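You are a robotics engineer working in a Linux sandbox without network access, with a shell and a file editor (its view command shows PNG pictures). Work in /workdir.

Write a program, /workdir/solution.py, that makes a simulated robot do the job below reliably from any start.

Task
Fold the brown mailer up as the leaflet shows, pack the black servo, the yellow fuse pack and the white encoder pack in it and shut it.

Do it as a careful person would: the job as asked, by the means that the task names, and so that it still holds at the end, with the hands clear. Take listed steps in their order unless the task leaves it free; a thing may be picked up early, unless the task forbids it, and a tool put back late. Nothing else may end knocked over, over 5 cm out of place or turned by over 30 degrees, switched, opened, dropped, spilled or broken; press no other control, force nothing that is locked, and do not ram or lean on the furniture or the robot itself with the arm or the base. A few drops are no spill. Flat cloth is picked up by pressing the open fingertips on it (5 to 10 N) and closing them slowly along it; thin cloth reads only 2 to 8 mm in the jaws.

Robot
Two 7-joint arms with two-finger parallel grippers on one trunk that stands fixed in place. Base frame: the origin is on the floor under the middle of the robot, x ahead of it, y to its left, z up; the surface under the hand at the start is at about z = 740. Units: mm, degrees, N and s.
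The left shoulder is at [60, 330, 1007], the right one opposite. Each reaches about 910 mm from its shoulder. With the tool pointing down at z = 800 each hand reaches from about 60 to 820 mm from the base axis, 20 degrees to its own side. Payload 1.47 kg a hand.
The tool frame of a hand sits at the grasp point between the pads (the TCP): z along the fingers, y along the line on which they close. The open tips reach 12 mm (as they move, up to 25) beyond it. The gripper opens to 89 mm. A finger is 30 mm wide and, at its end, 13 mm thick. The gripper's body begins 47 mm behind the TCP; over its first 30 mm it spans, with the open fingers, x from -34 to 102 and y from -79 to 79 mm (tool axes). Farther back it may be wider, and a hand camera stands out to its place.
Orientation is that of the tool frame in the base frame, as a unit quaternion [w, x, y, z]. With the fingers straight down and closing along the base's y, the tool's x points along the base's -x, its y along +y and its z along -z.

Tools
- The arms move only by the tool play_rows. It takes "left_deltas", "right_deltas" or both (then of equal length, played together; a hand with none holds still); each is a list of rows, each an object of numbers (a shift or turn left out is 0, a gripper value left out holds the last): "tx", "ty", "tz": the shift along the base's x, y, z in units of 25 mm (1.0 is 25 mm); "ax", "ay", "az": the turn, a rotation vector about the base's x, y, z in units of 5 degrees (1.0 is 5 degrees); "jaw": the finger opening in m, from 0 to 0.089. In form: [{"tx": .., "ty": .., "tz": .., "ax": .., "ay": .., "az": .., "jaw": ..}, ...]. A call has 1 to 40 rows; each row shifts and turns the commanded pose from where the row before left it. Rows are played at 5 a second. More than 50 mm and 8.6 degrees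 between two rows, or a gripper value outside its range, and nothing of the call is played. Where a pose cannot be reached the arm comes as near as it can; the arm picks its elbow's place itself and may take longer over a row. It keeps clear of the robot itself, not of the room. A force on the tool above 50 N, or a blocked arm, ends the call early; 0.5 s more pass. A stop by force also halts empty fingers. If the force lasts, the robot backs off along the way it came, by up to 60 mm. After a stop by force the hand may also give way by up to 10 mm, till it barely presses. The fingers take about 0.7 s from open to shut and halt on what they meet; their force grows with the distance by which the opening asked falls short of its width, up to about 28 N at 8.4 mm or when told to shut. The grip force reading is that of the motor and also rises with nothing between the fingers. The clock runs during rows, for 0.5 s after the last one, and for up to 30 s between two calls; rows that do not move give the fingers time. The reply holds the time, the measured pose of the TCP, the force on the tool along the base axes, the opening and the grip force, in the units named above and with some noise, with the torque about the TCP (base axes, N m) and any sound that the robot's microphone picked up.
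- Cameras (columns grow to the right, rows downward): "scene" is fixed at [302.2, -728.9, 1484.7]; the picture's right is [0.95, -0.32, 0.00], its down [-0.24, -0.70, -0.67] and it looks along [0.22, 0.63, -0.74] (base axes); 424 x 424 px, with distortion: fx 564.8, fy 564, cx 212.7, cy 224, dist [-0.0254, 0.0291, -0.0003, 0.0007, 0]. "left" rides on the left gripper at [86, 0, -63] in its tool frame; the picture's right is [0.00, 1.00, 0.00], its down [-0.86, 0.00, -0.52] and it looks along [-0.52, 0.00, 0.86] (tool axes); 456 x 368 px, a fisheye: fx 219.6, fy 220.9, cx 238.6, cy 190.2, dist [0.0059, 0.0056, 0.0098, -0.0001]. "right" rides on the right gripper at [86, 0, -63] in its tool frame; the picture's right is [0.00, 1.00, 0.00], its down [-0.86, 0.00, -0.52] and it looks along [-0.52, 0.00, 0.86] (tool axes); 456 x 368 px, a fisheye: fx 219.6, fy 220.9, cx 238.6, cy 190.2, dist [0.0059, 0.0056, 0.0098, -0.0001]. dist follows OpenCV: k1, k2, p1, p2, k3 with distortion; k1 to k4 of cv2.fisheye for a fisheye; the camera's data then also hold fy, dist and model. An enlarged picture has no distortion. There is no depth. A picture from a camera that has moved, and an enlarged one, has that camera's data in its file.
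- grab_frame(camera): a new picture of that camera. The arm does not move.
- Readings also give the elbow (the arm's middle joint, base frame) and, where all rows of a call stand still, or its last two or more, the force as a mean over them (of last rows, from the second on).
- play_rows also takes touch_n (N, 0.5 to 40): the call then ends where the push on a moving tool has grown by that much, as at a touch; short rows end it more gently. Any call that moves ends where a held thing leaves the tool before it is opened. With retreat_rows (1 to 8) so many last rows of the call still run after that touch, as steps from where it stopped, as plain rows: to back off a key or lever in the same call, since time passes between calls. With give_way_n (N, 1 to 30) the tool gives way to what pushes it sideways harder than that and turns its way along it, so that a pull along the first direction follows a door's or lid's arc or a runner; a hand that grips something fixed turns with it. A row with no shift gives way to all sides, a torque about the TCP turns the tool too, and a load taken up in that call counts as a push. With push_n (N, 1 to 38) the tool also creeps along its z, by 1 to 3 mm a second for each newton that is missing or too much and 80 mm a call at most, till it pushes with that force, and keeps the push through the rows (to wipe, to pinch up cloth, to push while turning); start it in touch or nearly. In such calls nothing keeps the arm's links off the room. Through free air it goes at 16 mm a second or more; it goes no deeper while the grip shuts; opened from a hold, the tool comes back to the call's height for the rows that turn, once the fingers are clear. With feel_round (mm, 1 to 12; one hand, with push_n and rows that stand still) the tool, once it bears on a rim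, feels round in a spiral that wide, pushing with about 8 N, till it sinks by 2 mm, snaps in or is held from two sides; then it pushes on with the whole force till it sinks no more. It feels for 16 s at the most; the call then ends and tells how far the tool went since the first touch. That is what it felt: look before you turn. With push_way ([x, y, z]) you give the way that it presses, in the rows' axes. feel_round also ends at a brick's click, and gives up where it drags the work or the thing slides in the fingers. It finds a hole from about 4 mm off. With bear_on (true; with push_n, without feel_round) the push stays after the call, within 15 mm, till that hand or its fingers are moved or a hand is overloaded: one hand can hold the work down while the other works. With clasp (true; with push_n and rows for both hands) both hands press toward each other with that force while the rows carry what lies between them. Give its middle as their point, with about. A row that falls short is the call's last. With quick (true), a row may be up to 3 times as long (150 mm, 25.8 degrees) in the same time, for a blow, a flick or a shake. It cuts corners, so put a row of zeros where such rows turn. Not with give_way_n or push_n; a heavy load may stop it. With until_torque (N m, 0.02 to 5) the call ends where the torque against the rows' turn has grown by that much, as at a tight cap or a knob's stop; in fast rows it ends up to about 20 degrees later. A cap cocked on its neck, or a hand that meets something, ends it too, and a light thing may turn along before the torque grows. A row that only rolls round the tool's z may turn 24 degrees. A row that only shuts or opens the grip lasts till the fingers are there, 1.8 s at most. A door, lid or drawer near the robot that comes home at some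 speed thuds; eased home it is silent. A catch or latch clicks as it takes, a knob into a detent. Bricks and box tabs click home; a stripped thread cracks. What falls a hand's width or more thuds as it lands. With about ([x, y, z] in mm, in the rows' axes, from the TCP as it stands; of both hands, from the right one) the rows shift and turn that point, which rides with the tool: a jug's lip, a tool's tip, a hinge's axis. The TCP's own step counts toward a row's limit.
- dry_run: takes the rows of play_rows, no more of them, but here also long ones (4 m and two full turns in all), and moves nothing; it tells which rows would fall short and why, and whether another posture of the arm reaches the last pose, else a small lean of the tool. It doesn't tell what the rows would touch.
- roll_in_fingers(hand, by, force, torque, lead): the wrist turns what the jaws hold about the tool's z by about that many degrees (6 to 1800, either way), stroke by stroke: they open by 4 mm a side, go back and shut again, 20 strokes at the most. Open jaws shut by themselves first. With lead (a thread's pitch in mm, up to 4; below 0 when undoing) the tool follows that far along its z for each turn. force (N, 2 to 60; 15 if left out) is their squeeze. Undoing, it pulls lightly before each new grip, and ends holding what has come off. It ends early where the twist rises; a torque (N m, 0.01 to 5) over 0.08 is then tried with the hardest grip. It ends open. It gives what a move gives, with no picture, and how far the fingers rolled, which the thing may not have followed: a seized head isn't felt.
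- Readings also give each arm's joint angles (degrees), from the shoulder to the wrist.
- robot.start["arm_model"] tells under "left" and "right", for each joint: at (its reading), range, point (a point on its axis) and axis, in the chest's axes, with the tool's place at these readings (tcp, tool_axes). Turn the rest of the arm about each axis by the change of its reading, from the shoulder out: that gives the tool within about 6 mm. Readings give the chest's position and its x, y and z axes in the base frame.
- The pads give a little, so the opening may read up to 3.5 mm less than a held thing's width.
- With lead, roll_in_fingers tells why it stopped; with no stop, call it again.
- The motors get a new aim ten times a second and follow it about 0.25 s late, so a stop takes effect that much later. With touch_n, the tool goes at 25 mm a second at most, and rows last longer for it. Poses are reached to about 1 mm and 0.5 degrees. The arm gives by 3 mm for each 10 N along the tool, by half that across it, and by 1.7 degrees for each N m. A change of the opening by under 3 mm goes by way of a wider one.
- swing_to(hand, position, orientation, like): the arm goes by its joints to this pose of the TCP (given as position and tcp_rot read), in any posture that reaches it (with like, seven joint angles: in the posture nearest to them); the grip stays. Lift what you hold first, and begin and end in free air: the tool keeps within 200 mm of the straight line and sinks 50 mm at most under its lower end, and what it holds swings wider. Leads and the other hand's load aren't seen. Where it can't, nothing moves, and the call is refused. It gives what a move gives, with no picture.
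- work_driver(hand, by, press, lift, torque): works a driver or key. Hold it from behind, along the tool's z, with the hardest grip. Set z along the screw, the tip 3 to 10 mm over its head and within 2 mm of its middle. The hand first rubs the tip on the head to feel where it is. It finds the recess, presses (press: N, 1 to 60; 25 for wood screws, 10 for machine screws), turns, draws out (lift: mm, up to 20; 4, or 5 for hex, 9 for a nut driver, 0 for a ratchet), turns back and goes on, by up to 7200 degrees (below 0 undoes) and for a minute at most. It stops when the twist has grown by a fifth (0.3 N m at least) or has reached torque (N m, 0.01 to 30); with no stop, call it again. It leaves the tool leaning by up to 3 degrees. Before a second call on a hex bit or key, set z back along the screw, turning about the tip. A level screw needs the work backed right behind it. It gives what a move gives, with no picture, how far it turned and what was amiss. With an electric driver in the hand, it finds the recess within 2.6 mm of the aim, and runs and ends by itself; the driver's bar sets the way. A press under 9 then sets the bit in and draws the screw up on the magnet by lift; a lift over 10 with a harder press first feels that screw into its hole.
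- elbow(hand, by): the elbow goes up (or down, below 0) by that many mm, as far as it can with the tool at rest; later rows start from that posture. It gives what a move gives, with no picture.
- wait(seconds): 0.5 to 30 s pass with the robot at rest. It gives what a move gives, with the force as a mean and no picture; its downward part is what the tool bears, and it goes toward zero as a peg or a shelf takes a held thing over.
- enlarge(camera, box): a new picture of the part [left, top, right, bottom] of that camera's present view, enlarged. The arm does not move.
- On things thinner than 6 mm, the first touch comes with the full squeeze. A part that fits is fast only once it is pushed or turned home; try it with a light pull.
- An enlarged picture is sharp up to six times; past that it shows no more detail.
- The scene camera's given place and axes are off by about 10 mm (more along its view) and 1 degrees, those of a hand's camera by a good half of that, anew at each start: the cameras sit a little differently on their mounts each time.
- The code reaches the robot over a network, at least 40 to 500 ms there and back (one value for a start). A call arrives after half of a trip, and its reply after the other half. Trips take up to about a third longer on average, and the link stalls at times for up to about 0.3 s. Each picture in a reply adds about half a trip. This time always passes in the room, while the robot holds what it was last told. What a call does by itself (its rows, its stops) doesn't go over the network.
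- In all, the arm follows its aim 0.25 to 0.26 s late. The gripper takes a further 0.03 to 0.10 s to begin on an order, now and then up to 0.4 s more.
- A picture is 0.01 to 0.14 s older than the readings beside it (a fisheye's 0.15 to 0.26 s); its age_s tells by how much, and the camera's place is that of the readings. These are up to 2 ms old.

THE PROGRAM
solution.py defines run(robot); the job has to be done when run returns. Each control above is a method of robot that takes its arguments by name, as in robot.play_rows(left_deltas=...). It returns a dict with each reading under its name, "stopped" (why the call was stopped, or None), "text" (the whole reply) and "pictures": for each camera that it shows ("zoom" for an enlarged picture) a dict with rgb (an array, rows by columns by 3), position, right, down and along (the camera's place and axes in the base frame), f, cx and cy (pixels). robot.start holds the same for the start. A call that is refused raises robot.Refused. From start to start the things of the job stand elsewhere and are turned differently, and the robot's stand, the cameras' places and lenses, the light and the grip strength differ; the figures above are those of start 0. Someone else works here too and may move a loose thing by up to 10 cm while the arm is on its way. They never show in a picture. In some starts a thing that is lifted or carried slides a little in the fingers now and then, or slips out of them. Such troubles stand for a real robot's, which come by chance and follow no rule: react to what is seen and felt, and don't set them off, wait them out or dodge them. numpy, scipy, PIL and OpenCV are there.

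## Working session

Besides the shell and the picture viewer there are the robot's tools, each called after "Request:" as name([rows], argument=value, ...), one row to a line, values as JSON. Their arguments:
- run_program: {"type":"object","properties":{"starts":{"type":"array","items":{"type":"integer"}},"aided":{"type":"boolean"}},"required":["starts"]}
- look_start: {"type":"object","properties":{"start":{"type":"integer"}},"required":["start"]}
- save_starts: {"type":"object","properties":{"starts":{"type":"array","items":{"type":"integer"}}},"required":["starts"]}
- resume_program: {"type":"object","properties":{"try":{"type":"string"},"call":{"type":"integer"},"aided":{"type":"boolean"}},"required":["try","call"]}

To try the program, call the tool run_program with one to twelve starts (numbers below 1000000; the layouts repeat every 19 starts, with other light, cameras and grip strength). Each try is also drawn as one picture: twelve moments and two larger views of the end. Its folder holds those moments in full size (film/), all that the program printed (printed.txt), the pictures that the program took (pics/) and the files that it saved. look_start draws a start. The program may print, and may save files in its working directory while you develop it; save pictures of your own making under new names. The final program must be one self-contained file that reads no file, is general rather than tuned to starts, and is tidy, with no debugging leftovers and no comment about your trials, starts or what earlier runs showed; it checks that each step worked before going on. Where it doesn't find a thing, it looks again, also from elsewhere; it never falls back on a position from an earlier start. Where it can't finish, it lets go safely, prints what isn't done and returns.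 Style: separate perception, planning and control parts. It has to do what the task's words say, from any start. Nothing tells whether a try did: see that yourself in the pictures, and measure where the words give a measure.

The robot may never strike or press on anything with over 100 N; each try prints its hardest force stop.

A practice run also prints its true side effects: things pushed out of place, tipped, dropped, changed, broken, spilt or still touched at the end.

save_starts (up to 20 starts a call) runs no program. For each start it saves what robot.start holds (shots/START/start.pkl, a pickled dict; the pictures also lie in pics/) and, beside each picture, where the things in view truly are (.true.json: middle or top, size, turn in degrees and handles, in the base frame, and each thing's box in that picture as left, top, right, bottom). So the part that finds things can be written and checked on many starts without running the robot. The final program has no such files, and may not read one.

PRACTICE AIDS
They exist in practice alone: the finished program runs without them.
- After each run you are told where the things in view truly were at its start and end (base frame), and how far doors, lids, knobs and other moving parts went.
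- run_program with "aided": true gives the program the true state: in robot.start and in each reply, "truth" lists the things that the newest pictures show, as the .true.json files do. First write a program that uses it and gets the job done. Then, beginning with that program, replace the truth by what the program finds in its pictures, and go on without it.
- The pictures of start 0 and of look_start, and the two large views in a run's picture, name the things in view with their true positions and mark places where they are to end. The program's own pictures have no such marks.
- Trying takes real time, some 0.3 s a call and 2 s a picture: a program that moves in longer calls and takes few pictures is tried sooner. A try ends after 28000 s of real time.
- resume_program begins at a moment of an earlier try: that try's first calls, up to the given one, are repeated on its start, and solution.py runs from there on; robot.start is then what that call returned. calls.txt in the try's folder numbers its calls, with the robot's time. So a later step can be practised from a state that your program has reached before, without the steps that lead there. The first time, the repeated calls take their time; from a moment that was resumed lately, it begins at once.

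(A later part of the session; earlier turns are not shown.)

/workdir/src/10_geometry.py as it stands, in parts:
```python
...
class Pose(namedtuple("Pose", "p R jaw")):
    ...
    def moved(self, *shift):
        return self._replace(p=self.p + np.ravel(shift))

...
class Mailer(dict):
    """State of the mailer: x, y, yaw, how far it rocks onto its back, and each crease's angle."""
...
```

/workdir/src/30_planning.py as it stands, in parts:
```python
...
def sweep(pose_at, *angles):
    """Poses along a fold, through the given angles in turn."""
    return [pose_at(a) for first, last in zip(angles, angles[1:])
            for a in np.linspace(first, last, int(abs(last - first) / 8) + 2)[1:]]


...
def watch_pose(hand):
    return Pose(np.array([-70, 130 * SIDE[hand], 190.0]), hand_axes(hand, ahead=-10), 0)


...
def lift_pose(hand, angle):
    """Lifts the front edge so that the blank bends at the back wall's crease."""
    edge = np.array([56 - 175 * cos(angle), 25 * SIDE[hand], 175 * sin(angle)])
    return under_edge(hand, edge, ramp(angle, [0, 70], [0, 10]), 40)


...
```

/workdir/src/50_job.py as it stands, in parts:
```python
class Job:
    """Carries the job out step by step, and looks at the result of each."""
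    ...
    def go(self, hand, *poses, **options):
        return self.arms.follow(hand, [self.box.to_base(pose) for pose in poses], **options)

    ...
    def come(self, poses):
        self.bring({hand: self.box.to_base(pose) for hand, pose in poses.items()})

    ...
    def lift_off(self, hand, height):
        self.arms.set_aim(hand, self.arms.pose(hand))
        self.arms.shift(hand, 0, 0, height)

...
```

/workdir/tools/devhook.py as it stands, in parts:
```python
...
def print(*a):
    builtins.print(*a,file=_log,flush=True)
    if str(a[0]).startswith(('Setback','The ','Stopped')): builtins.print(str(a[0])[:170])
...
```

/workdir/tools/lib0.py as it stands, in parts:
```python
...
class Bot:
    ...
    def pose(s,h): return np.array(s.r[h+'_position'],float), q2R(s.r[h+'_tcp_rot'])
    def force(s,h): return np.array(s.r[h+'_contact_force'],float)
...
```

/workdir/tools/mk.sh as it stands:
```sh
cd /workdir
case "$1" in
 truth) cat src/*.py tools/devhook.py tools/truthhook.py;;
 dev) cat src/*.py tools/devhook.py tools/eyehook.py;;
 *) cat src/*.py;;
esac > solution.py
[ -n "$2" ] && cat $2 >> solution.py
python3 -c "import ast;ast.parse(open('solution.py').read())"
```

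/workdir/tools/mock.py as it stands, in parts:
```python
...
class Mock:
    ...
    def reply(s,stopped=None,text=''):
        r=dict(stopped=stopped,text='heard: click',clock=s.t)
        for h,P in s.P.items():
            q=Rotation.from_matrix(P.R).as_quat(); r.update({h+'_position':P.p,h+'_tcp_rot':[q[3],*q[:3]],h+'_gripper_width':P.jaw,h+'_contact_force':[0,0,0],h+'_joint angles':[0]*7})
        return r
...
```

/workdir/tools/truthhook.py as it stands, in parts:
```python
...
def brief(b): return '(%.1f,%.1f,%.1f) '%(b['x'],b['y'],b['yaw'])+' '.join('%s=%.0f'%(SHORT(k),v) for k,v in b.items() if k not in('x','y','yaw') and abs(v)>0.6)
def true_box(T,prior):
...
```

Request:
run_program(starts=[2,3,7,8,15,16,18], aided=true)

```text
start 2: the program ran to its end; ended at 673 s after 398 calls; force stops 0; side effects: none; picture: runs/052_start2/film.png
truly, at the start (base frame, mm): brown mailer middle [370.0, 71.0, 741.0], turned -95.0 degrees; black servo middle [630.0, 319.0, 750.0], turned 90.0 degrees; brown mailer inside top [374.0, 71.0, 743.0], turned -95.0 degrees; yellow fuse pack middle [548.0, 302.0, 748.0], turned 38.0 degrees; white encoder pack middle [505.0, -306.0, 749.0], turned -89.0 degrees; brown mailer right back ear middle [446.0, -46.0, 741.0], turned to 0.0 degrees (shut 90.0, open 0.0); brown mailer right inner wall middle [352.0, -117.0, 741.0], turned to 0.0 degrees (shut 90.0, open 0.0); brown mailer right wall top middle [355.0, -83.0, 741.0], turned to 0.0 degrees (shut 90.0, open 0.0); brown mailer right outer wall middle [358.0, -48.0, 741.0], turned to -0.0 degrees (shut 90.0, open 0.0); brown mailer right lid wing middle [534.0, -45.0, 741.0], turned to 0.0 degrees (shut 90.0, open 0.0); brown mailer left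 inner wall middle [387.0, 260.0, 741.0], turned to 0.0 degrees (shut 90.0, open 0.0); brown mailer left wall top middle [384.0, 226.0, 741.0], turned to 0.0 degrees (shut 90.0, open 0.0); brown mailer back wall middle [458.0, 63.0, 741.0], turned to -0.0 degrees (shut 90.0, open 0.0); brown mailer right front ear middle [273.0, -30.0, 741.0], turned to -0.0 degrees (shut 90.0, open 0.0); brown mailer lid middle [543.0, 55.0, 741.0], turned to -0.0 degrees (shut 90.0, open 0.0); brown mailer left back ear middle [466.0, 173.0, 741.0], turned to 0.0 degrees (shut 90.0, open 0.0)
truly, at the end (base frame, mm): brown mailer middle [450.0, -3.0, 741.0], turned -90.0 degrees; brown mailer left wall top middle [450.0, 82.0, 805.0], turned to 84.7 degrees (shut 90.0, open 0.0); brown mailer right wall top middle [450.0, -88.0, 805.0], turned to 85.4 degrees (shut 90.0, open 0.0); brown mailer left front ear middle [415.0, 82.0, 774.0], turned to 89.5 degrees (shut 90.0, open 0.0); brown mailer right front ear middle [416.0, -88.0, 774.0], turned to 89.5 degrees (shut 90.0, open 0.0); brown mailer left lid wing middle [454.0, 73.0, 783.0], turned to 92.3 degrees (shut 90.0, open 0.0); brown mailer right lid wing middle [454.0, -79.0, 783.0], turned to 92.1 degrees (shut 90.0, open 0.0); brown mailer left outer wall middle [450.0, 85.0, 773.0], turned to 89.5 degrees (shut 90.0, open 0.0); brown mailer left inner wall middle [450.0, 78.0, 774.0], turned to 94.6 degrees (shut 90.0, open 0.0); brown mailer right outer wall middle [450.0, -92.0, 773.0], turned to 89.5 degrees (shut 90.0, open 0.0); brown mailer right inner wall middle [450.0, -85.0, 774.0], turned to 93.9 degrees (shut 90.0, open 0.0); brown mailer lid middle [455.0, -3.0, 806.0], turned to 91.0 degrees (shut 90.0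, open 0.0); brown mailer tuck flap middle [398.0, -3.0, 780.0], turned to 87.0 degrees (shut 90.0, open 0.0); brown mailer front wall middle [390.0, -3.0, 772.0], turned to 83.7 degrees (shut 90.0, open 0.0); brown mailer back wall middle [508.0, -3.0, 773.0], turned to 87.0 degrees (shut 90.0, open 0.0)
truly, parts that move: brown mailer right back ear turns from 90 (shut) to 0 (open) degrees: 0 at the start, 0 to 159.8 on the way, 89.5 at the end; brown mailer right inner wall turns from 90 (shut) to 0 (open) degrees: 0 at the start, 0 to 108.1 on the way, 93.9 at the end; brown mailer right wall top turns from 90 (shut) to 0 (open) degrees: 0 at the start, 0 to 99.2 on the way, 85.4 at the end; brown mailer right outer wall turns from 90 (shut) to 0 (open) degrees: -0 at the start, -0.1 to 90.4 on the way, 89.5 at the end; brown mailer right lid wing turns from 90 (shut) to 0 (open) degrees: 0 at the start, 0 to 165 on the way, 92.1 at the end; brown mailer left inner wall turns from 90 (shut) to 0 (open) degrees: 0 at the start, 0 to 109.3 on the way, 94.6 at the end; brown mailer left wall top turns from 90 (shut) to 0 (open) degrees: 0 at the start, -0.2 to 98.6 on the way, 84.7 at the end; brown mailer back wall turns from 90 (shut) to 0 (open) degrees: -0 at the start, -0 to 87 on the way, 87 at the end
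The mailer is folded, packed and shut.

start 3: the program ran to its end; ended at 846 s after 495 calls; force stops 0; side effects: none; picture: runs/052_start3/film.png
truly, at the start (base frame, mm): brown mailer middle [464.0, -23.0, 741.0], turned -121.0 degrees; black servo middle [431.0, 192.0, 750.0], turned 79.0 degrees; brown mailer inside top [467.0, -25.0, 743.0], turned -121.0 degrees; yellow fuse pack middle [533.0, 248.0, 748.0], turned -68.0 degrees; white encoder pack middle [472.0, -480.0, 749.0], turned 12.0 degrees; brown mailer left front ear middle [445.0, 116.0, 741.0], turned to -0.0 degrees (shut 90.0, open 0.0); brown mailer left outer wall middle [525.0, 80.0, 741.0], turned to -0.0 degrees (shut 90.0, open 0.0); brown mailer left wall top middle [543.0, 110.0, 741.0], turned to 0.0 degrees (shut 90.0, open 0.0); brown mailer left inner wall middle [560.0, 140.0, 741.0], turned to 0.0 degrees (shut 90.0, open 0.0); brown mailer front wall middle [388.0, 22.0, 741.0], turned to 0.0 degrees (shut 90.0, open 0.0); brown mailer right inner wall middle [367.0, -186.0, 741.0], turned to 0.0 degrees (shut 90.0, open 0.0); brown mailer right wall top middle [385.0, -156.0, 741.0], turned to 0.0 degrees (shut 90.0, open 0.0); brown mailer left back ear middle [594.0, 27.0, 741.0], turned to 0.0 degrees (shut 90.0, open 0.0); brown mailer right outer wall middle [402.0, -126.0, 741.0], turned to -0.0 degrees (shut 90.0, open 0.0); brown mailer right back ear middle [482.0, -162.0, 741.0], turned to 0.0 degrees (shut 90.0, open 0.0); brown mailer back wall middle [540.0, -68.0, 741.0], turned to -0.0 degrees (shut 90.0, open 0.0)
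truly, at the end (base frame, mm): brown mailer middle [447.0, -38.0, 741.0], turned -90.0 degrees; black servo middle [451.0, -79.0, 753.0], turned -3.0 degrees; brown mailer right wall top middle [447.0, -123.0, 805.0], turned to 81.0 degrees (shut 90.0, open 0.0); brown mailer left wall top middle [447.0, 47.0, 805.0], turned to 83.0 degrees (shut 90.0, open 0.0); brown mailer right front ear middle [413.0, -123.0, 774.0], turned to 89.5 degrees (shut 90.0, open 0.0); brown mailer left front ear middle [412.0, 47.0, 774.0], turned to 89.5 degrees (shut 90.0, open 0.0); brown mailer right lid wing middle [452.0, -114.0, 785.0], turned to 91.8 degrees (shut 90.0, open 0.0); brown mailer left lid wing middle [451.0, 38.0, 785.0], turned to 92.2 degrees (shut 90.0, open 0.0); brown mailer right outer wall middle [447.0, -126.0, 773.0], turned to 89.6 degrees (shut 90.0, open 0.0); brown mailer left outer wall middle [447.0, 51.0, 773.0], turned to 89.5 degrees (shut 90.0, open 0.0); brown mailer right inner wall middle [447.0, -119.0, 775.0], turned to 98.2 degrees (shut 90.0, open 0.0); brown mailer left inner wall middle [447.0, 43.0, 774.0], turned to 96.3 degrees (shut 90.0, open 0.0); brown mailer lid middle [453.0, -38.0, 808.0], turned to 90.3 degrees (shut 90.0, open 0.0); brown mailer tuck flap middle [395.0, -38.0, 783.0], turned to 87.1 degrees (shut 90.0, open 0.0); brown mailer front wall middle [387.0, -38.0, 772.0], turned to 83.7 degrees (shut 90.0, open 0.0); brown mailer back wall middle [506.0, -38.0, 773.0], turned to 86.0 degrees (shut 90.0, open 0.0)
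truly, parts that move: brown mailer left front ear turns from 90 (shut) to 0 (open) degrees: -0 at the start, -26.3 to 164.1 on the way, 89.5 at the end; brown mailer left outer wall turns from 90 (shut) to 0 (open) degrees: -0 at the start, -0 to 90.5 on the way, 89.5 at the end; brown mailer left wall top turns from 90 (shut) to 0 (open) degrees: 0 at the start, -0.3 to 98.1 on the way, 83 at the end; brown mailer left inner wall turns from 90 (shut) to 0 (open) degrees: 0 at the start, 0 to 108.8 on the way, 96.3 at the end; brown mailer front wall turns from 90 (shut) to 0 (open) degrees: 0 at the start, 0 to 145.9 on the way, 83.7 at the end; brown mailer right inner wall turns from 90 (shut) to 0 (open) degrees: 0 at the start, -0.1 to 109.1 on the way, 98.2 at the end; brown mailer right wall top turns from 90 (shut) to 0 (open) degrees: 0 at the start, 0 to 98.1 on the way, 81 at the end; brown mailer left back ear turns from 90 (shut) to 0 (open) degrees: 0 at the start, -1.4 to 166.4 on the way, 89.5 at the end
Setback while trying to crease the back wall: the blank doesn't follow the hands
The mailer is folded, packed and shut.

start 7: the program ran to its end; ended at 719 s after 379 calls; force stops 0; side effects: none; picture: runs/052_start7/film.png
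truly, at the start (base frame, mm): brown mailer middle [554.0, -49.0, 741.0], turned -102.0 degrees; black servo middle [540.0, 223.0, 750.0], turned -98.0 degrees; brown mailer inside top [558.0, -50.0, 743.0], turned -102.0 degrees; yellow fuse pack middle [662.0, 222.0, 748.0], turned 168.0 degrees; white encoder pack middle [507.0, -340.0, 749.0], turned -96.0 degrees; brown mailer right inner wall middle [515.0, -234.0, 741.0], turned to 0.0 degrees (shut 90.0, open 0.0); brown mailer right wall top middle [522.0, -201.0, 741.0], turned to 0.0 degrees (shut 90.0, open 0.0); brown mailer right outer wall middle [529.0, -166.0, 741.0], turned to -0.0 degrees (shut 90.0, open 0.0); brown mailer right back ear middle [616.0, -174.0, 741.0], turned to 0.0 degrees (shut 90.0, open 0.0); brown mailer left front ear middle [492.0, 76.0, 741.0], turned to -0.0 degrees (shut 90.0, open 0.0); brown mailer left inner wall middle [593.0, 136.0, 741.0], turned to 0.0 degrees (shut 90.0, open 0.0); brown mailer right lid wing middle [705.0, -183.0, 741.0], turned to 0.0 degrees (shut 90.0, open 0.0); brown mailer left wall top middle [586.0, 103.0, 741.0], turned to 0.0 degrees (shut 90.0, open 0.0); brown mailer right front ear middle [447.0, -139.0, 741.0], turned to -0.0 degrees (shut 90.0, open 0.0); brown mailer left outer wall middle [579.0, 68.0, 741.0], turned to -0.0 degrees (shut 90.0, open 0.0); brown mailer back wall middle [640.0, -67.0, 741.0], turned to -0.0 degrees (shut 90.0, open 0.0)
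truly, at the end (base frame, mm): brown mailer middle [504.0, -17.0, 741.0], turned -91.0 degrees; brown mailer left wall top middle [505.0, 68.0, 805.0], turned to 81.7 degrees (shut 90.0, open 0.0); brown mailer right wall top middle [503.0, -103.0, 805.0], turned to 83.7 degrees (shut 90.0, open 0.0); brown mailer left front ear middle [470.0, 68.0, 774.0], turned to 89.5 degrees (shut 90.0, open 0.0); brown mailer right front ear middle [468.0, -102.0, 774.0], turned to 89.5 degrees (shut 90.0, open 0.0); brown mailer left lid wing middle [508.0, 58.0, 783.0], turned to 93.0 degrees (shut 90.0, open 0.0); brown mailer right lid wing middle [506.0, -94.0, 783.0], turned to 91.6 degrees (shut 90.0, open 0.0); brown mailer left outer wall middle [505.0, 71.0, 773.0], turned to 89.6 degrees (shut 90.0, open 0.0); brown mailer left inner wall middle [505.0, 64.0, 775.0], turned to 97.6 degrees (shut 90.0, open 0.0); brown mailer right outer wall middle [503.0, -106.0, 773.0], turned to 89.6 degrees (shut 90.0, open 0.0); brown mailer right inner wall middle [503.0, -99.0, 774.0], turned to 95.6 degrees (shut 90.0, open 0.0); brown mailer lid middle [508.0, -17.0, 806.0], turned to 91.0 degrees (shut 90.0, open 0.0); brown mailer tuck flap middle [451.0, -17.0, 779.0], turned to 87.3 degrees (shut 90.0, open 0.0); brown mailer front wall middle [444.0, -17.0, 773.0], turned to 83.8 degrees (shut 90.0, open 0.0); brown mailer back wall middle [562.0, -18.0, 773.0], turned to 87.6 degrees (shut 90.0, open 0.0)
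truly, parts that move: brown mailer right inner wall turns from 90 (shut) to 0 (open) degrees: 0 at the start, -0.5 to 109.3 on the way, 95.6 at the end; brown mailer right wall top turns from 90 (shut) to 0 (open) degrees: 0 at the start, -0.3 to 98.1 on the way, 83.7 at the end; brown mailer right outer wall turns from 90 (shut) to 0 (open) degrees: -0 at the start, -0 to 90.4 on the way, 89.6 at the end; brown mailer right back ear turns from 90 (shut) to 0 (open) degrees: 0 at the start, -1.4 to 162.4 on the way, 89.5 at the end; brown mailer left front ear turns from 90 (shut) to 0 (open) degrees: -0 at the start, -20 to 164.5 on the way, 89.5 at the end; brown mailer left inner wall turns from 90 (shut) to 0 (open) degrees: 0 at the start, 0 to 109.1 on the way, 97.6 at the end; brown mailer right lid wing turns from 90 (shut) to 0 (open) degrees: 0 at the start, 0 to 161.3 on the way, 91.6 at the end; brown mailer left wall top turns from 90 (shut) to 0 (open) degrees: 0 at the start, -0.2 to 98.3 on the way, 81.7 at the end
The mailer is folded, packed and shut.

start 8: the program ran to its end; ended at 705 s after 385 calls; force stops 0; side effects: none; picture: runs/052_start8/film.png
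truly, at the start (base frame, mm): brown mailer middle [518.0, -137.0, 741.0], turned -65.0 degrees; black servo middle [680.0, 66.0, 751.0], turned 44.0 degrees; brown mailer inside top [522.0, -135.0, 743.0], turned -65.0 degrees; yellow fuse pack middle [745.0, 184.0, 748.0], turned 179.0 degrees; white encoder pack middle [541.0, -477.0, 749.0], turned 97.0 degrees; brown mailer front wall middle [439.0, -174.0, 741.0], turned to -0.0 degrees (shut 90.0, open 0.0); brown mailer right front ear middle [486.0, -273.0, 741.0], turned to -0.0 degrees (shut 90.0, open 0.0); brown mailer left front ear middle [393.0, -74.0, 741.0], turned to -0.0 degrees (shut 90.0, open 0.0); brown mailer right outer wall middle [569.0, -245.0, 741.0], turned to -0.0 degrees (shut 90.0, open 0.0); brown mailer right wall top middle [584.0, -277.0, 741.0], turned to 0.0 degrees (shut 90.0, open 0.0); brown mailer right inner wall middle [598.0, -308.0, 741.0], turned to 0.0 degrees (shut 90.0, open 0.0); brown mailer left outer wall middle [468.0, -28.0, 741.0], turned to -0.0 degrees (shut 90.0, open 0.0); brown mailer back wall middle [598.0, -99.0, 741.0], turned to -0.0 degrees (shut 90.0, open 0.0); brown mailer right back ear middle [643.0, -200.0, 741.0], turned to 0.0 degrees (shut 90.0, open 0.0); brown mailer left wall top middle [453.0, 4.0, 741.0], turned to 0.0 degrees (shut 90.0, open 0.0); brown mailer left inner wall middle [438.0, 35.0, 741.0], turned to 0.0 degrees (shut 90.0, open 0.0)
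truly, at the end (base frame, mm): brown mailer middle [471.0, -19.0, 741.0], turned -89.0 degrees; black servo middle [474.0, -59.0, 753.0], turned 0.0 degrees; brown mailer right wall top middle [473.0, -104.0, 805.0], turned to 82.7 degrees (shut 90.0, open 0.0); brown mailer left wall top middle [470.0, 66.0, 805.0], turned to 81.4 degrees (shut 90.0, open 0.0); brown mailer right front ear middle [438.0, -105.0, 774.0], turned to 89.5 degrees (shut 90.0, open 0.0); brown mailer left front ear middle [435.0, 65.0, 774.0], turned to 89.5 degrees (shut 90.0, open 0.0); brown mailer right lid wing middle [477.0, -95.0, 784.0], turned to 93.4 degrees (shut 90.0, open 0.0); brown mailer left lid wing middle [474.0, 57.0, 784.0], turned to 92.8 degrees (shut 90.0, open 0.0); brown mailer right outer wall middle [473.0, -108.0, 773.0], turned to 89.6 degrees (shut 90.0, open 0.0); brown mailer left outer wall middle [470.0, 69.0, 773.0], turned to 89.6 degrees (shut 90.0, open 0.0); brown mailer right inner wall middle [473.0, -101.0, 774.0], turned to 96.6 degrees (shut 90.0, open 0.0); brown mailer left inner wall middle [470.0, 62.0, 775.0], turned to 97.9 degrees (shut 90.0, open 0.0); brown mailer lid middle [477.0, -19.0, 807.0], turned to 90.6 degrees (shut 90.0, open 0.0); brown mailer tuck flap middle [419.0, -20.0, 782.0], turned to 86.9 degrees (shut 90.0, open 0.0); brown mailer front wall middle [411.0, -20.0, 772.0], turned to 83.4 degrees (shut 90.0, open 0.0)
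truly, parts that move: brown mailer front wall turns from 90 (shut) to 0 (open) degrees: -0 at the start, -0 to 144.1 on the way, 83.4 at the end; brown mailer right front ear turns from 90 (shut) to 0 (open) degrees: -0 at the start, -21.2 to 163.9 on the way, 89.5 at the end; brown mailer left front ear turns from 90 (shut) to 0 (open) degrees: -0 at the start, -21.2 to 162.9 on the way, 89.5 at the end; brown mailer right outer wall turns from 90 (shut) to 0 (open) degrees: -0 at the start, -0 to 90.5 on the way, 89.6 at the end; brown mailer right wall top turns from 90 (shut) to 0 (open) degrees: 0 at the start, 0 to 98.3 on the way, 82.7 at the end; brown mailer right inner wall turns from 90 (shut) to 0 (open) degrees: 0 at the start, 0 to 109.2 on the way, 96.6 at the end; brown mailer left outer wall turns from 90 (shut) to 0 (open) degrees: -0 at the start, -0 to 90.5 on the way, 89.6 at the end; brown mailer back wall turns from 90 (shut) to 0 (open) degrees: -0 at the start, -0 to 87.1 on the way, 85.6 at the end
The mailer is folded, packed and shut.

start 15: the program ran to its end; ended at 728 s after 391 calls; force stops 0; side effects: none; picture: runs/052_start15/film.png
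truly, at the start (base frame, mm): brown mailer middle [501.0, -184.0, 741.0], turned -61.0 degrees; black servo middle [593.0, 147.0, 750.0], turned -179.0 degrees; brown mailer inside top [504.0, -182.0, 743.0], turned -61.0 degrees; yellow fuse pack middle [769.0, 83.0, 748.0], turned 81.0 degrees; white encoder pack middle [490.0, -406.0, 749.0], turned -22.0 degrees; brown mailer front wall middle [424.0, -226.0, 741.0], turned to 0.0 degrees (shut 90.0, open 0.0); brown mailer right front ear middle [478.0, -322.0, 741.0], turned to -0.0 degrees (shut 90.0, open 0.0); brown mailer right outer wall middle [559.0, -289.0, 741.0], turned to -0.0 degrees (shut 90.0, open 0.0); brown mailer left inner wall middle [409.0, -18.0, 741.0], turned to 0.0 degrees (shut 90.0, open 0.0); brown mailer right wall top middle [576.0, -319.0, 741.0], turned to 0.0 degrees (shut 90.0, open 0.0); brown mailer left front ear middle [372.0, -130.0, 741.0], turned to -0.0 degrees (shut 90.0, open 0.0); brown mailer left wall top middle [426.0, -48.0, 741.0], turned to 0.0 degrees (shut 90.0, open 0.0); brown mailer right inner wall middle [593.0, -349.0, 741.0], turned to 0.0 degrees (shut 90.0, open 0.0); brown mailer left back ear middle [523.0, -45.0, 741.0], turned to 0.0 degrees (shut 90.0, open 0.0); brown mailer back wall middle [578.0, -141.0, 741.0], turned to -0.0 degrees (shut 90.0, open 0.0); brown mailer left outer wall middle [442.0, -79.0, 741.0], turned to -0.0 degrees (shut 90.0, open 0.0)
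truly, at the end (base frame, mm): brown mailer middle [483.0, -40.0, 741.0], turned -89.0 degrees; brown mailer right wall top middle [485.0, -125.0, 805.0], turned to 84.3 degrees (shut 90.0, open 0.0); brown mailer left wall top middle [482.0, 46.0, 805.0], turned to 81.8 degrees (shut 90.0, open 0.0); brown mailer right front ear middle [451.0, -125.0, 773.0], turned to 89.5 degrees (shut 90.0, open 0.0); brown mailer left front ear middle [448.0, 45.0, 773.0], turned to 89.5 degrees (shut 90.0, open 0.0); brown mailer right lid wing middle [490.0, -116.0, 783.0], turned to 92.1 degrees (shut 90.0, open 0.0); brown mailer left lid wing middle [488.0, 36.0, 783.0], turned to 93.0 degrees (shut 90.0, open 0.0); brown mailer right outer wall middle [485.0, -128.0, 773.0], turned to 89.5 degrees (shut 90.0, open 0.0); brown mailer left outer wall middle [482.0, 49.0, 773.0], turned to 89.6 degrees (shut 90.0, open 0.0); brown mailer right inner wall middle [485.0, -121.0, 774.0], turned to 95.0 degrees (shut 90.0, open 0.0); brown mailer left inner wall middle [482.0, 42.0, 774.0], turned to 97.5 degrees (shut 90.0, open 0.0); brown mailer lid middle [490.0, -40.0, 806.0], turned to 92.7 degrees (shut 90.0, open 0.0); brown mailer tuck flap middle [433.0, -40.0, 781.0], turned to 85.5 degrees (shut 90.0, open 0.0); brown mailer front wall middle [425.0, -41.0, 773.0], turned to 85.8 degrees (shut 90.0, open 0.0); brown mailer back wall middle [543.0, -39.0, 773.0], turned to 85.1 degrees (shut 90.0, open 0.0)
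truly, parts that move: brown mailer front wall turns from 90 (shut) to 0 (open) degrees: 0 at the start, 0 to 145.3 on the way, 85.8 at the end; brown mailer right front ear turns from 90 (shut) to 0 (open) degrees: -0 at the start, -24.5 to 160.8 on the way, 89.5 at the end; brown mailer right outer wall turns from 90 (shut) to 0 (open) degrees: -0 at the start, -0 to 90.4 on the way, 89.5 at the end; brown mailer left inner wall turns from 90 (shut) to 0 (open) degrees: 0 at the start, 0 to 109.3 on the way, 97.5 at the end; brown mailer right wall top turns from 90 (shut) to 0 (open) degrees: 0 at the start, -0.1 to 98.5 on the way, 84.3 at the end; brown mailer left front ear turns from 90 (shut) to 0 (open) degrees: -0 at the start, -24.5 to 162.9 on the way, 89.5 at the end; brown mailer left wall top turns from 90 (shut) to 0 (open) degrees: 0 at the start, -0.2 to 97.9 on the way, 81.8 at the end; brown mailer right inner wall turns from 90 (shut) to 0 (open) degrees: 0 at the start, -0.2 to 109.4 on the way, 95 at the end
The mailer is folded, packed and shut.

start 16: the program ran to its end; ended at 746 s after 436 calls; force stops 0; side effects: none; picture: runs/052_start16/film.png
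truly, at the start (base frame, mm): brown mailer middle [470.0, -2.0, 741.0], turned -73.0 degrees; black servo middle [423.0, 255.0, 750.0], turned -151.0 degrees; brown mailer inside top [474.0, -1.0, 743.0], turned -73.0 degrees; yellow fuse pack middle [505.0, 242.0, 748.0], turned 174.0 degrees; white encoder pack middle [513.0, -372.0, 749.0], turned 179.0 degrees; brown mailer left inner wall middle [413.0, 179.0, 741.0], turned to 0.0 degrees (shut 90.0, open 0.0); brown mailer left wall top middle [424.0, 146.0, 741.0], turned to 0.0 degrees (shut 90.0, open 0.0); brown mailer right front ear middle [420.0, -133.0, 741.0], turned to -0.0 degrees (shut 90.0, open 0.0); brown mailer left outer wall middle [434.0, 113.0, 741.0], turned to -0.0 degrees (shut 90.0, open 0.0); brown mailer right wall top middle [516.0, -150.0, 741.0], turned to 0.0 degrees (shut 90.0, open 0.0); brown mailer right inner wall middle [527.0, -182.0, 741.0], turned to 0.0 degrees (shut 90.0, open 0.0); brown mailer right outer wall middle [506.0, -116.0, 741.0], turned to -0.0 degrees (shut 90.0, open 0.0); brown mailer left back ear middle [520.0, 129.0, 741.0], turned to 0.0 degrees (shut 90.0, open 0.0); brown mailer left front ear middle [354.0, 77.0, 741.0], turned to -0.0 degrees (shut 90.0, open 0.0); brown mailer front wall middle [386.0, -28.0, 741.0], turned to 0.0 degrees (shut 90.0, open 0.0); brown mailer right back ear middle [586.0, -81.0, 741.0], turned to 0.0 degrees (shut 90.0, open 0.0)
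truly, at the end (base frame, mm): brown mailer middle [479.0, -18.0, 741.0], turned -90.0 degrees; brown mailer left wall top middle [479.0, 67.0, 805.0], turned to 82.3 degrees (shut 90.0, open 0.0); brown mailer right wall top middle [479.0, -103.0, 805.0], turned to 87.5 degrees (shut 90.0, open 0.0); brown mailer left front ear middle [446.0, 67.0, 773.0], turned to 89.5 degrees (shut 90.0, open 0.0); brown mailer right front ear middle [445.0, -103.0, 773.0], turned to 89.5 degrees (shut 90.0, open 0.0); brown mailer left lid wing middle [484.0, 58.0, 782.0], turned to 92.3 degrees (shut 90.0, open 0.0); brown mailer right lid wing middle [484.0, -95.0, 782.0], turned to 91.4 degrees (shut 90.0, open 0.0); brown mailer left outer wall middle [479.0, 70.0, 773.0], turned to 89.6 degrees (shut 90.0, open 0.0); brown mailer right outer wall middle [479.0, -107.0, 773.0], turned to 89.5 degrees (shut 90.0, open 0.0); brown mailer left inner wall middle [479.0, 63.0, 774.0], turned to 97.0 degrees (shut 90.0, open 0.0); brown mailer right inner wall middle [479.0, -100.0, 774.0], turned to 91.9 degrees (shut 90.0, open 0.0); brown mailer lid middle [485.0, -18.0, 806.0], turned to 92.7 degrees (shut 90.0, open 0.0); brown mailer tuck flap middle [428.0, -18.0, 779.0], turned to 85.8 degrees (shut 90.0, open 0.0); brown mailer front wall middle [420.0, -18.0, 773.0], turned to 86.0 degrees (shut 90.0, open 0.0); brown mailer back wall middle [538.0, -18.0, 773.0], turned to 86.0 degrees (shut 90.0, open 0.0)
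truly, parts that move: brown mailer left inner wall turns from 90 (shut) to 0 (open) degrees: 0 at the start, -0.4 to 108.9 on the way, 97 at the end; brown mailer left wall top turns from 90 (shut) to 0 (open) degrees: 0 at the start, -0.3 to 98.3 on the way, 82.3 at the end; brown mailer right front ear turns from 90 (shut) to 0 (open) degrees: -0 at the start, -27.9 to 165.5 on the way, 89.5 at the end; brown mailer left outer wall turns from 90 (shut) to 0 (open) degrees: -0 at the start, -0.1 to 90.5 on the way, 89.6 at the end; brown mailer right wall top turns from 90 (shut) to 0 (open) degrees: 0 at the start, 0 to 98.7 on the way, 87.5 at the end; brown mailer right inner wall turns from 90 (shut) to 0 (open) degrees: 0 at the start, 0 to 108 on the way, 91.9 at the end; brown mailer right outer wall turns from 90 (shut) to 0 (open) degrees: -0 at the start, -0 to 90.4 on the way, 89.5 at the end; brown mailer left back ear turns from 90 (shut) to 0 (open) degrees: 0 at the start, -6 to 164.6 on the way, 89.5 at the end
The mailer is folded, packed and shut.

start 18: the program ran to its end; ended at 893 s after 450 calls; force stops 0; side effects: none; picture: runs/052_start18/film.png
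truly, at the start (base frame, mm): brown mailer middle [527.0, -149.0, 741.0], turned -127.0 degrees; black servo middle [447.0, 171.0, 750.0], turned 180.0 degrees; brown mailer inside top [530.0, -151.0, 743.0], turned -127.0 degrees; yellow fuse pack middle [659.0, 92.0, 748.0], turned 120.0 degrees; white encoder pack middle [472.0, -446.0, 749.0], turned 170.0 degrees; brown mailer right back ear middle [530.0, -289.0, 741.0], turned to 0.0 degrees (shut 90.0, open 0.0); brown mailer right inner wall middle [413.0, -300.0, 741.0], turned to 0.0 degrees (shut 90.0, open 0.0); brown mailer right wall top middle [434.0, -273.0, 741.0], turned to 0.0 degrees (shut 90.0, open 0.0); brown mailer right outer wall middle [455.0, -245.0, 741.0], turned to -0.0 degrees (shut 90.0, open 0.0); brown mailer right lid wing middle [606.0, -334.0, 741.0], turned to 0.0 degrees (shut 90.0, open 0.0); brown mailer right front ear middle [392.0, -185.0, 741.0], turned to -0.0 degrees (shut 90.0, open 0.0); brown mailer back wall middle [597.0, -202.0, 741.0], turned to -0.0 degrees (shut 90.0, open 0.0); brown mailer lid middle [666.0, -254.0, 741.0], turned to -0.0 degrees (shut 90.0, open 0.0); brown mailer front wall middle [457.0, -96.0, 741.0], turned to 0.0 degrees (shut 90.0, open 0.0); brown mailer left front ear middle [524.0, -9.0, 741.0], turned to -0.0 degrees (shut 90.0, open 0.0); brown mailer tuck flap middle [732.0, -304.0, 741.0], turned to -0.0 degrees (shut 90.0, open 0.0)
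truly, at the end (base frame, mm): brown mailer middle [464.0, -18.0, 741.0], turned -92.0 degrees; brown mailer right wall top middle [462.0, -104.0, 805.0], turned to 80.6 degrees (shut 90.0, open 0.0); brown mailer left wall top middle [466.0, 67.0, 805.0], turned to 83.3 degrees (shut 90.0, open 0.0); brown mailer right front ear middle [427.0, -103.0, 774.0], turned to 89.5 degrees (shut 90.0, open 0.0); brown mailer left front ear middle [432.0, 68.0, 774.0], turned to 89.5 degrees (shut 90.0, open 0.0); brown mailer right lid wing middle [465.0, -96.0, 783.0], turned to 89.0 degrees (shut 90.0, open 0.0); brown mailer right outer wall middle [462.0, -107.0, 773.0], turned to 89.6 degrees (shut 90.0, open 0.0); brown mailer left lid wing middle [470.0, 58.0, 783.0], turned to 92.1 degrees (shut 90.0, open 0.0); brown mailer right inner wall middle [462.0, -100.0, 775.0], turned to 98.7 degrees (shut 90.0, open 0.0); brown mailer left outer wall middle [467.0, 70.0, 773.0], turned to 89.6 degrees (shut 90.0, open 0.0); brown mailer left inner wall middle [466.0, 63.0, 774.0], turned to 96.0 degrees (shut 90.0, open 0.0); brown mailer lid middle [469.0, -19.0, 807.0], turned to 90.5 degrees (shut 90.0, open 0.0); brown mailer tuck flap middle [412.0, -17.0, 781.0], turned to 87.8 degrees (shut 90.0, open 0.0); brown mailer front wall middle [405.0, -17.0, 773.0], turned to 85.0 degrees (shut 90.0, open 0.0); brown mailer back wall middle [522.0, -20.0, 773.0], turned to 87.3 degrees (shut 90.0, open 0.0)
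truly, parts that move: brown mailer right back ear turns from 90 (shut) to 0 (open) degrees: 0 at the start, -0.9 to 162.9 on the way, 89.5 at the end; brown mailer right inner wall turns from 90 (shut) to 0 (open) degrees: 0 at the start, 0 to 108.7 on the way, 98.7 at the end; brown mailer right wall top turns from 90 (shut) to 0 (open) degrees: 0 at the start, 0 to 98.2 on the way, 80.6 at the end; brown mailer right outer wall turns from 90 (shut) to 0 (open) degrees: -0 at the start, -0 to 90.5 on the way, 89.6 at the end; brown mailer right lid wing turns from 90 (shut) to 0 (open) degrees: 0 at the start, 0 to 165.8 on the way, 89 at the end; brown mailer right front ear turns from 90 (shut) to 0 (open) degrees: -0 at the start, -27.6 to 162.5 on the way, 89.5 at the end; brown mailer back wall turns from 90 (shut) to 0 (open) degrees: -0 at the start, -0 to 87.8 on the way, 87.3 at the end; brown mailer lid turns from 90 (shut) to 0 (open) degrees: -0 at the start, -0.3 to 90.5 on the way, 90.5 at the end
The mailer is folded, packed and shut.
```

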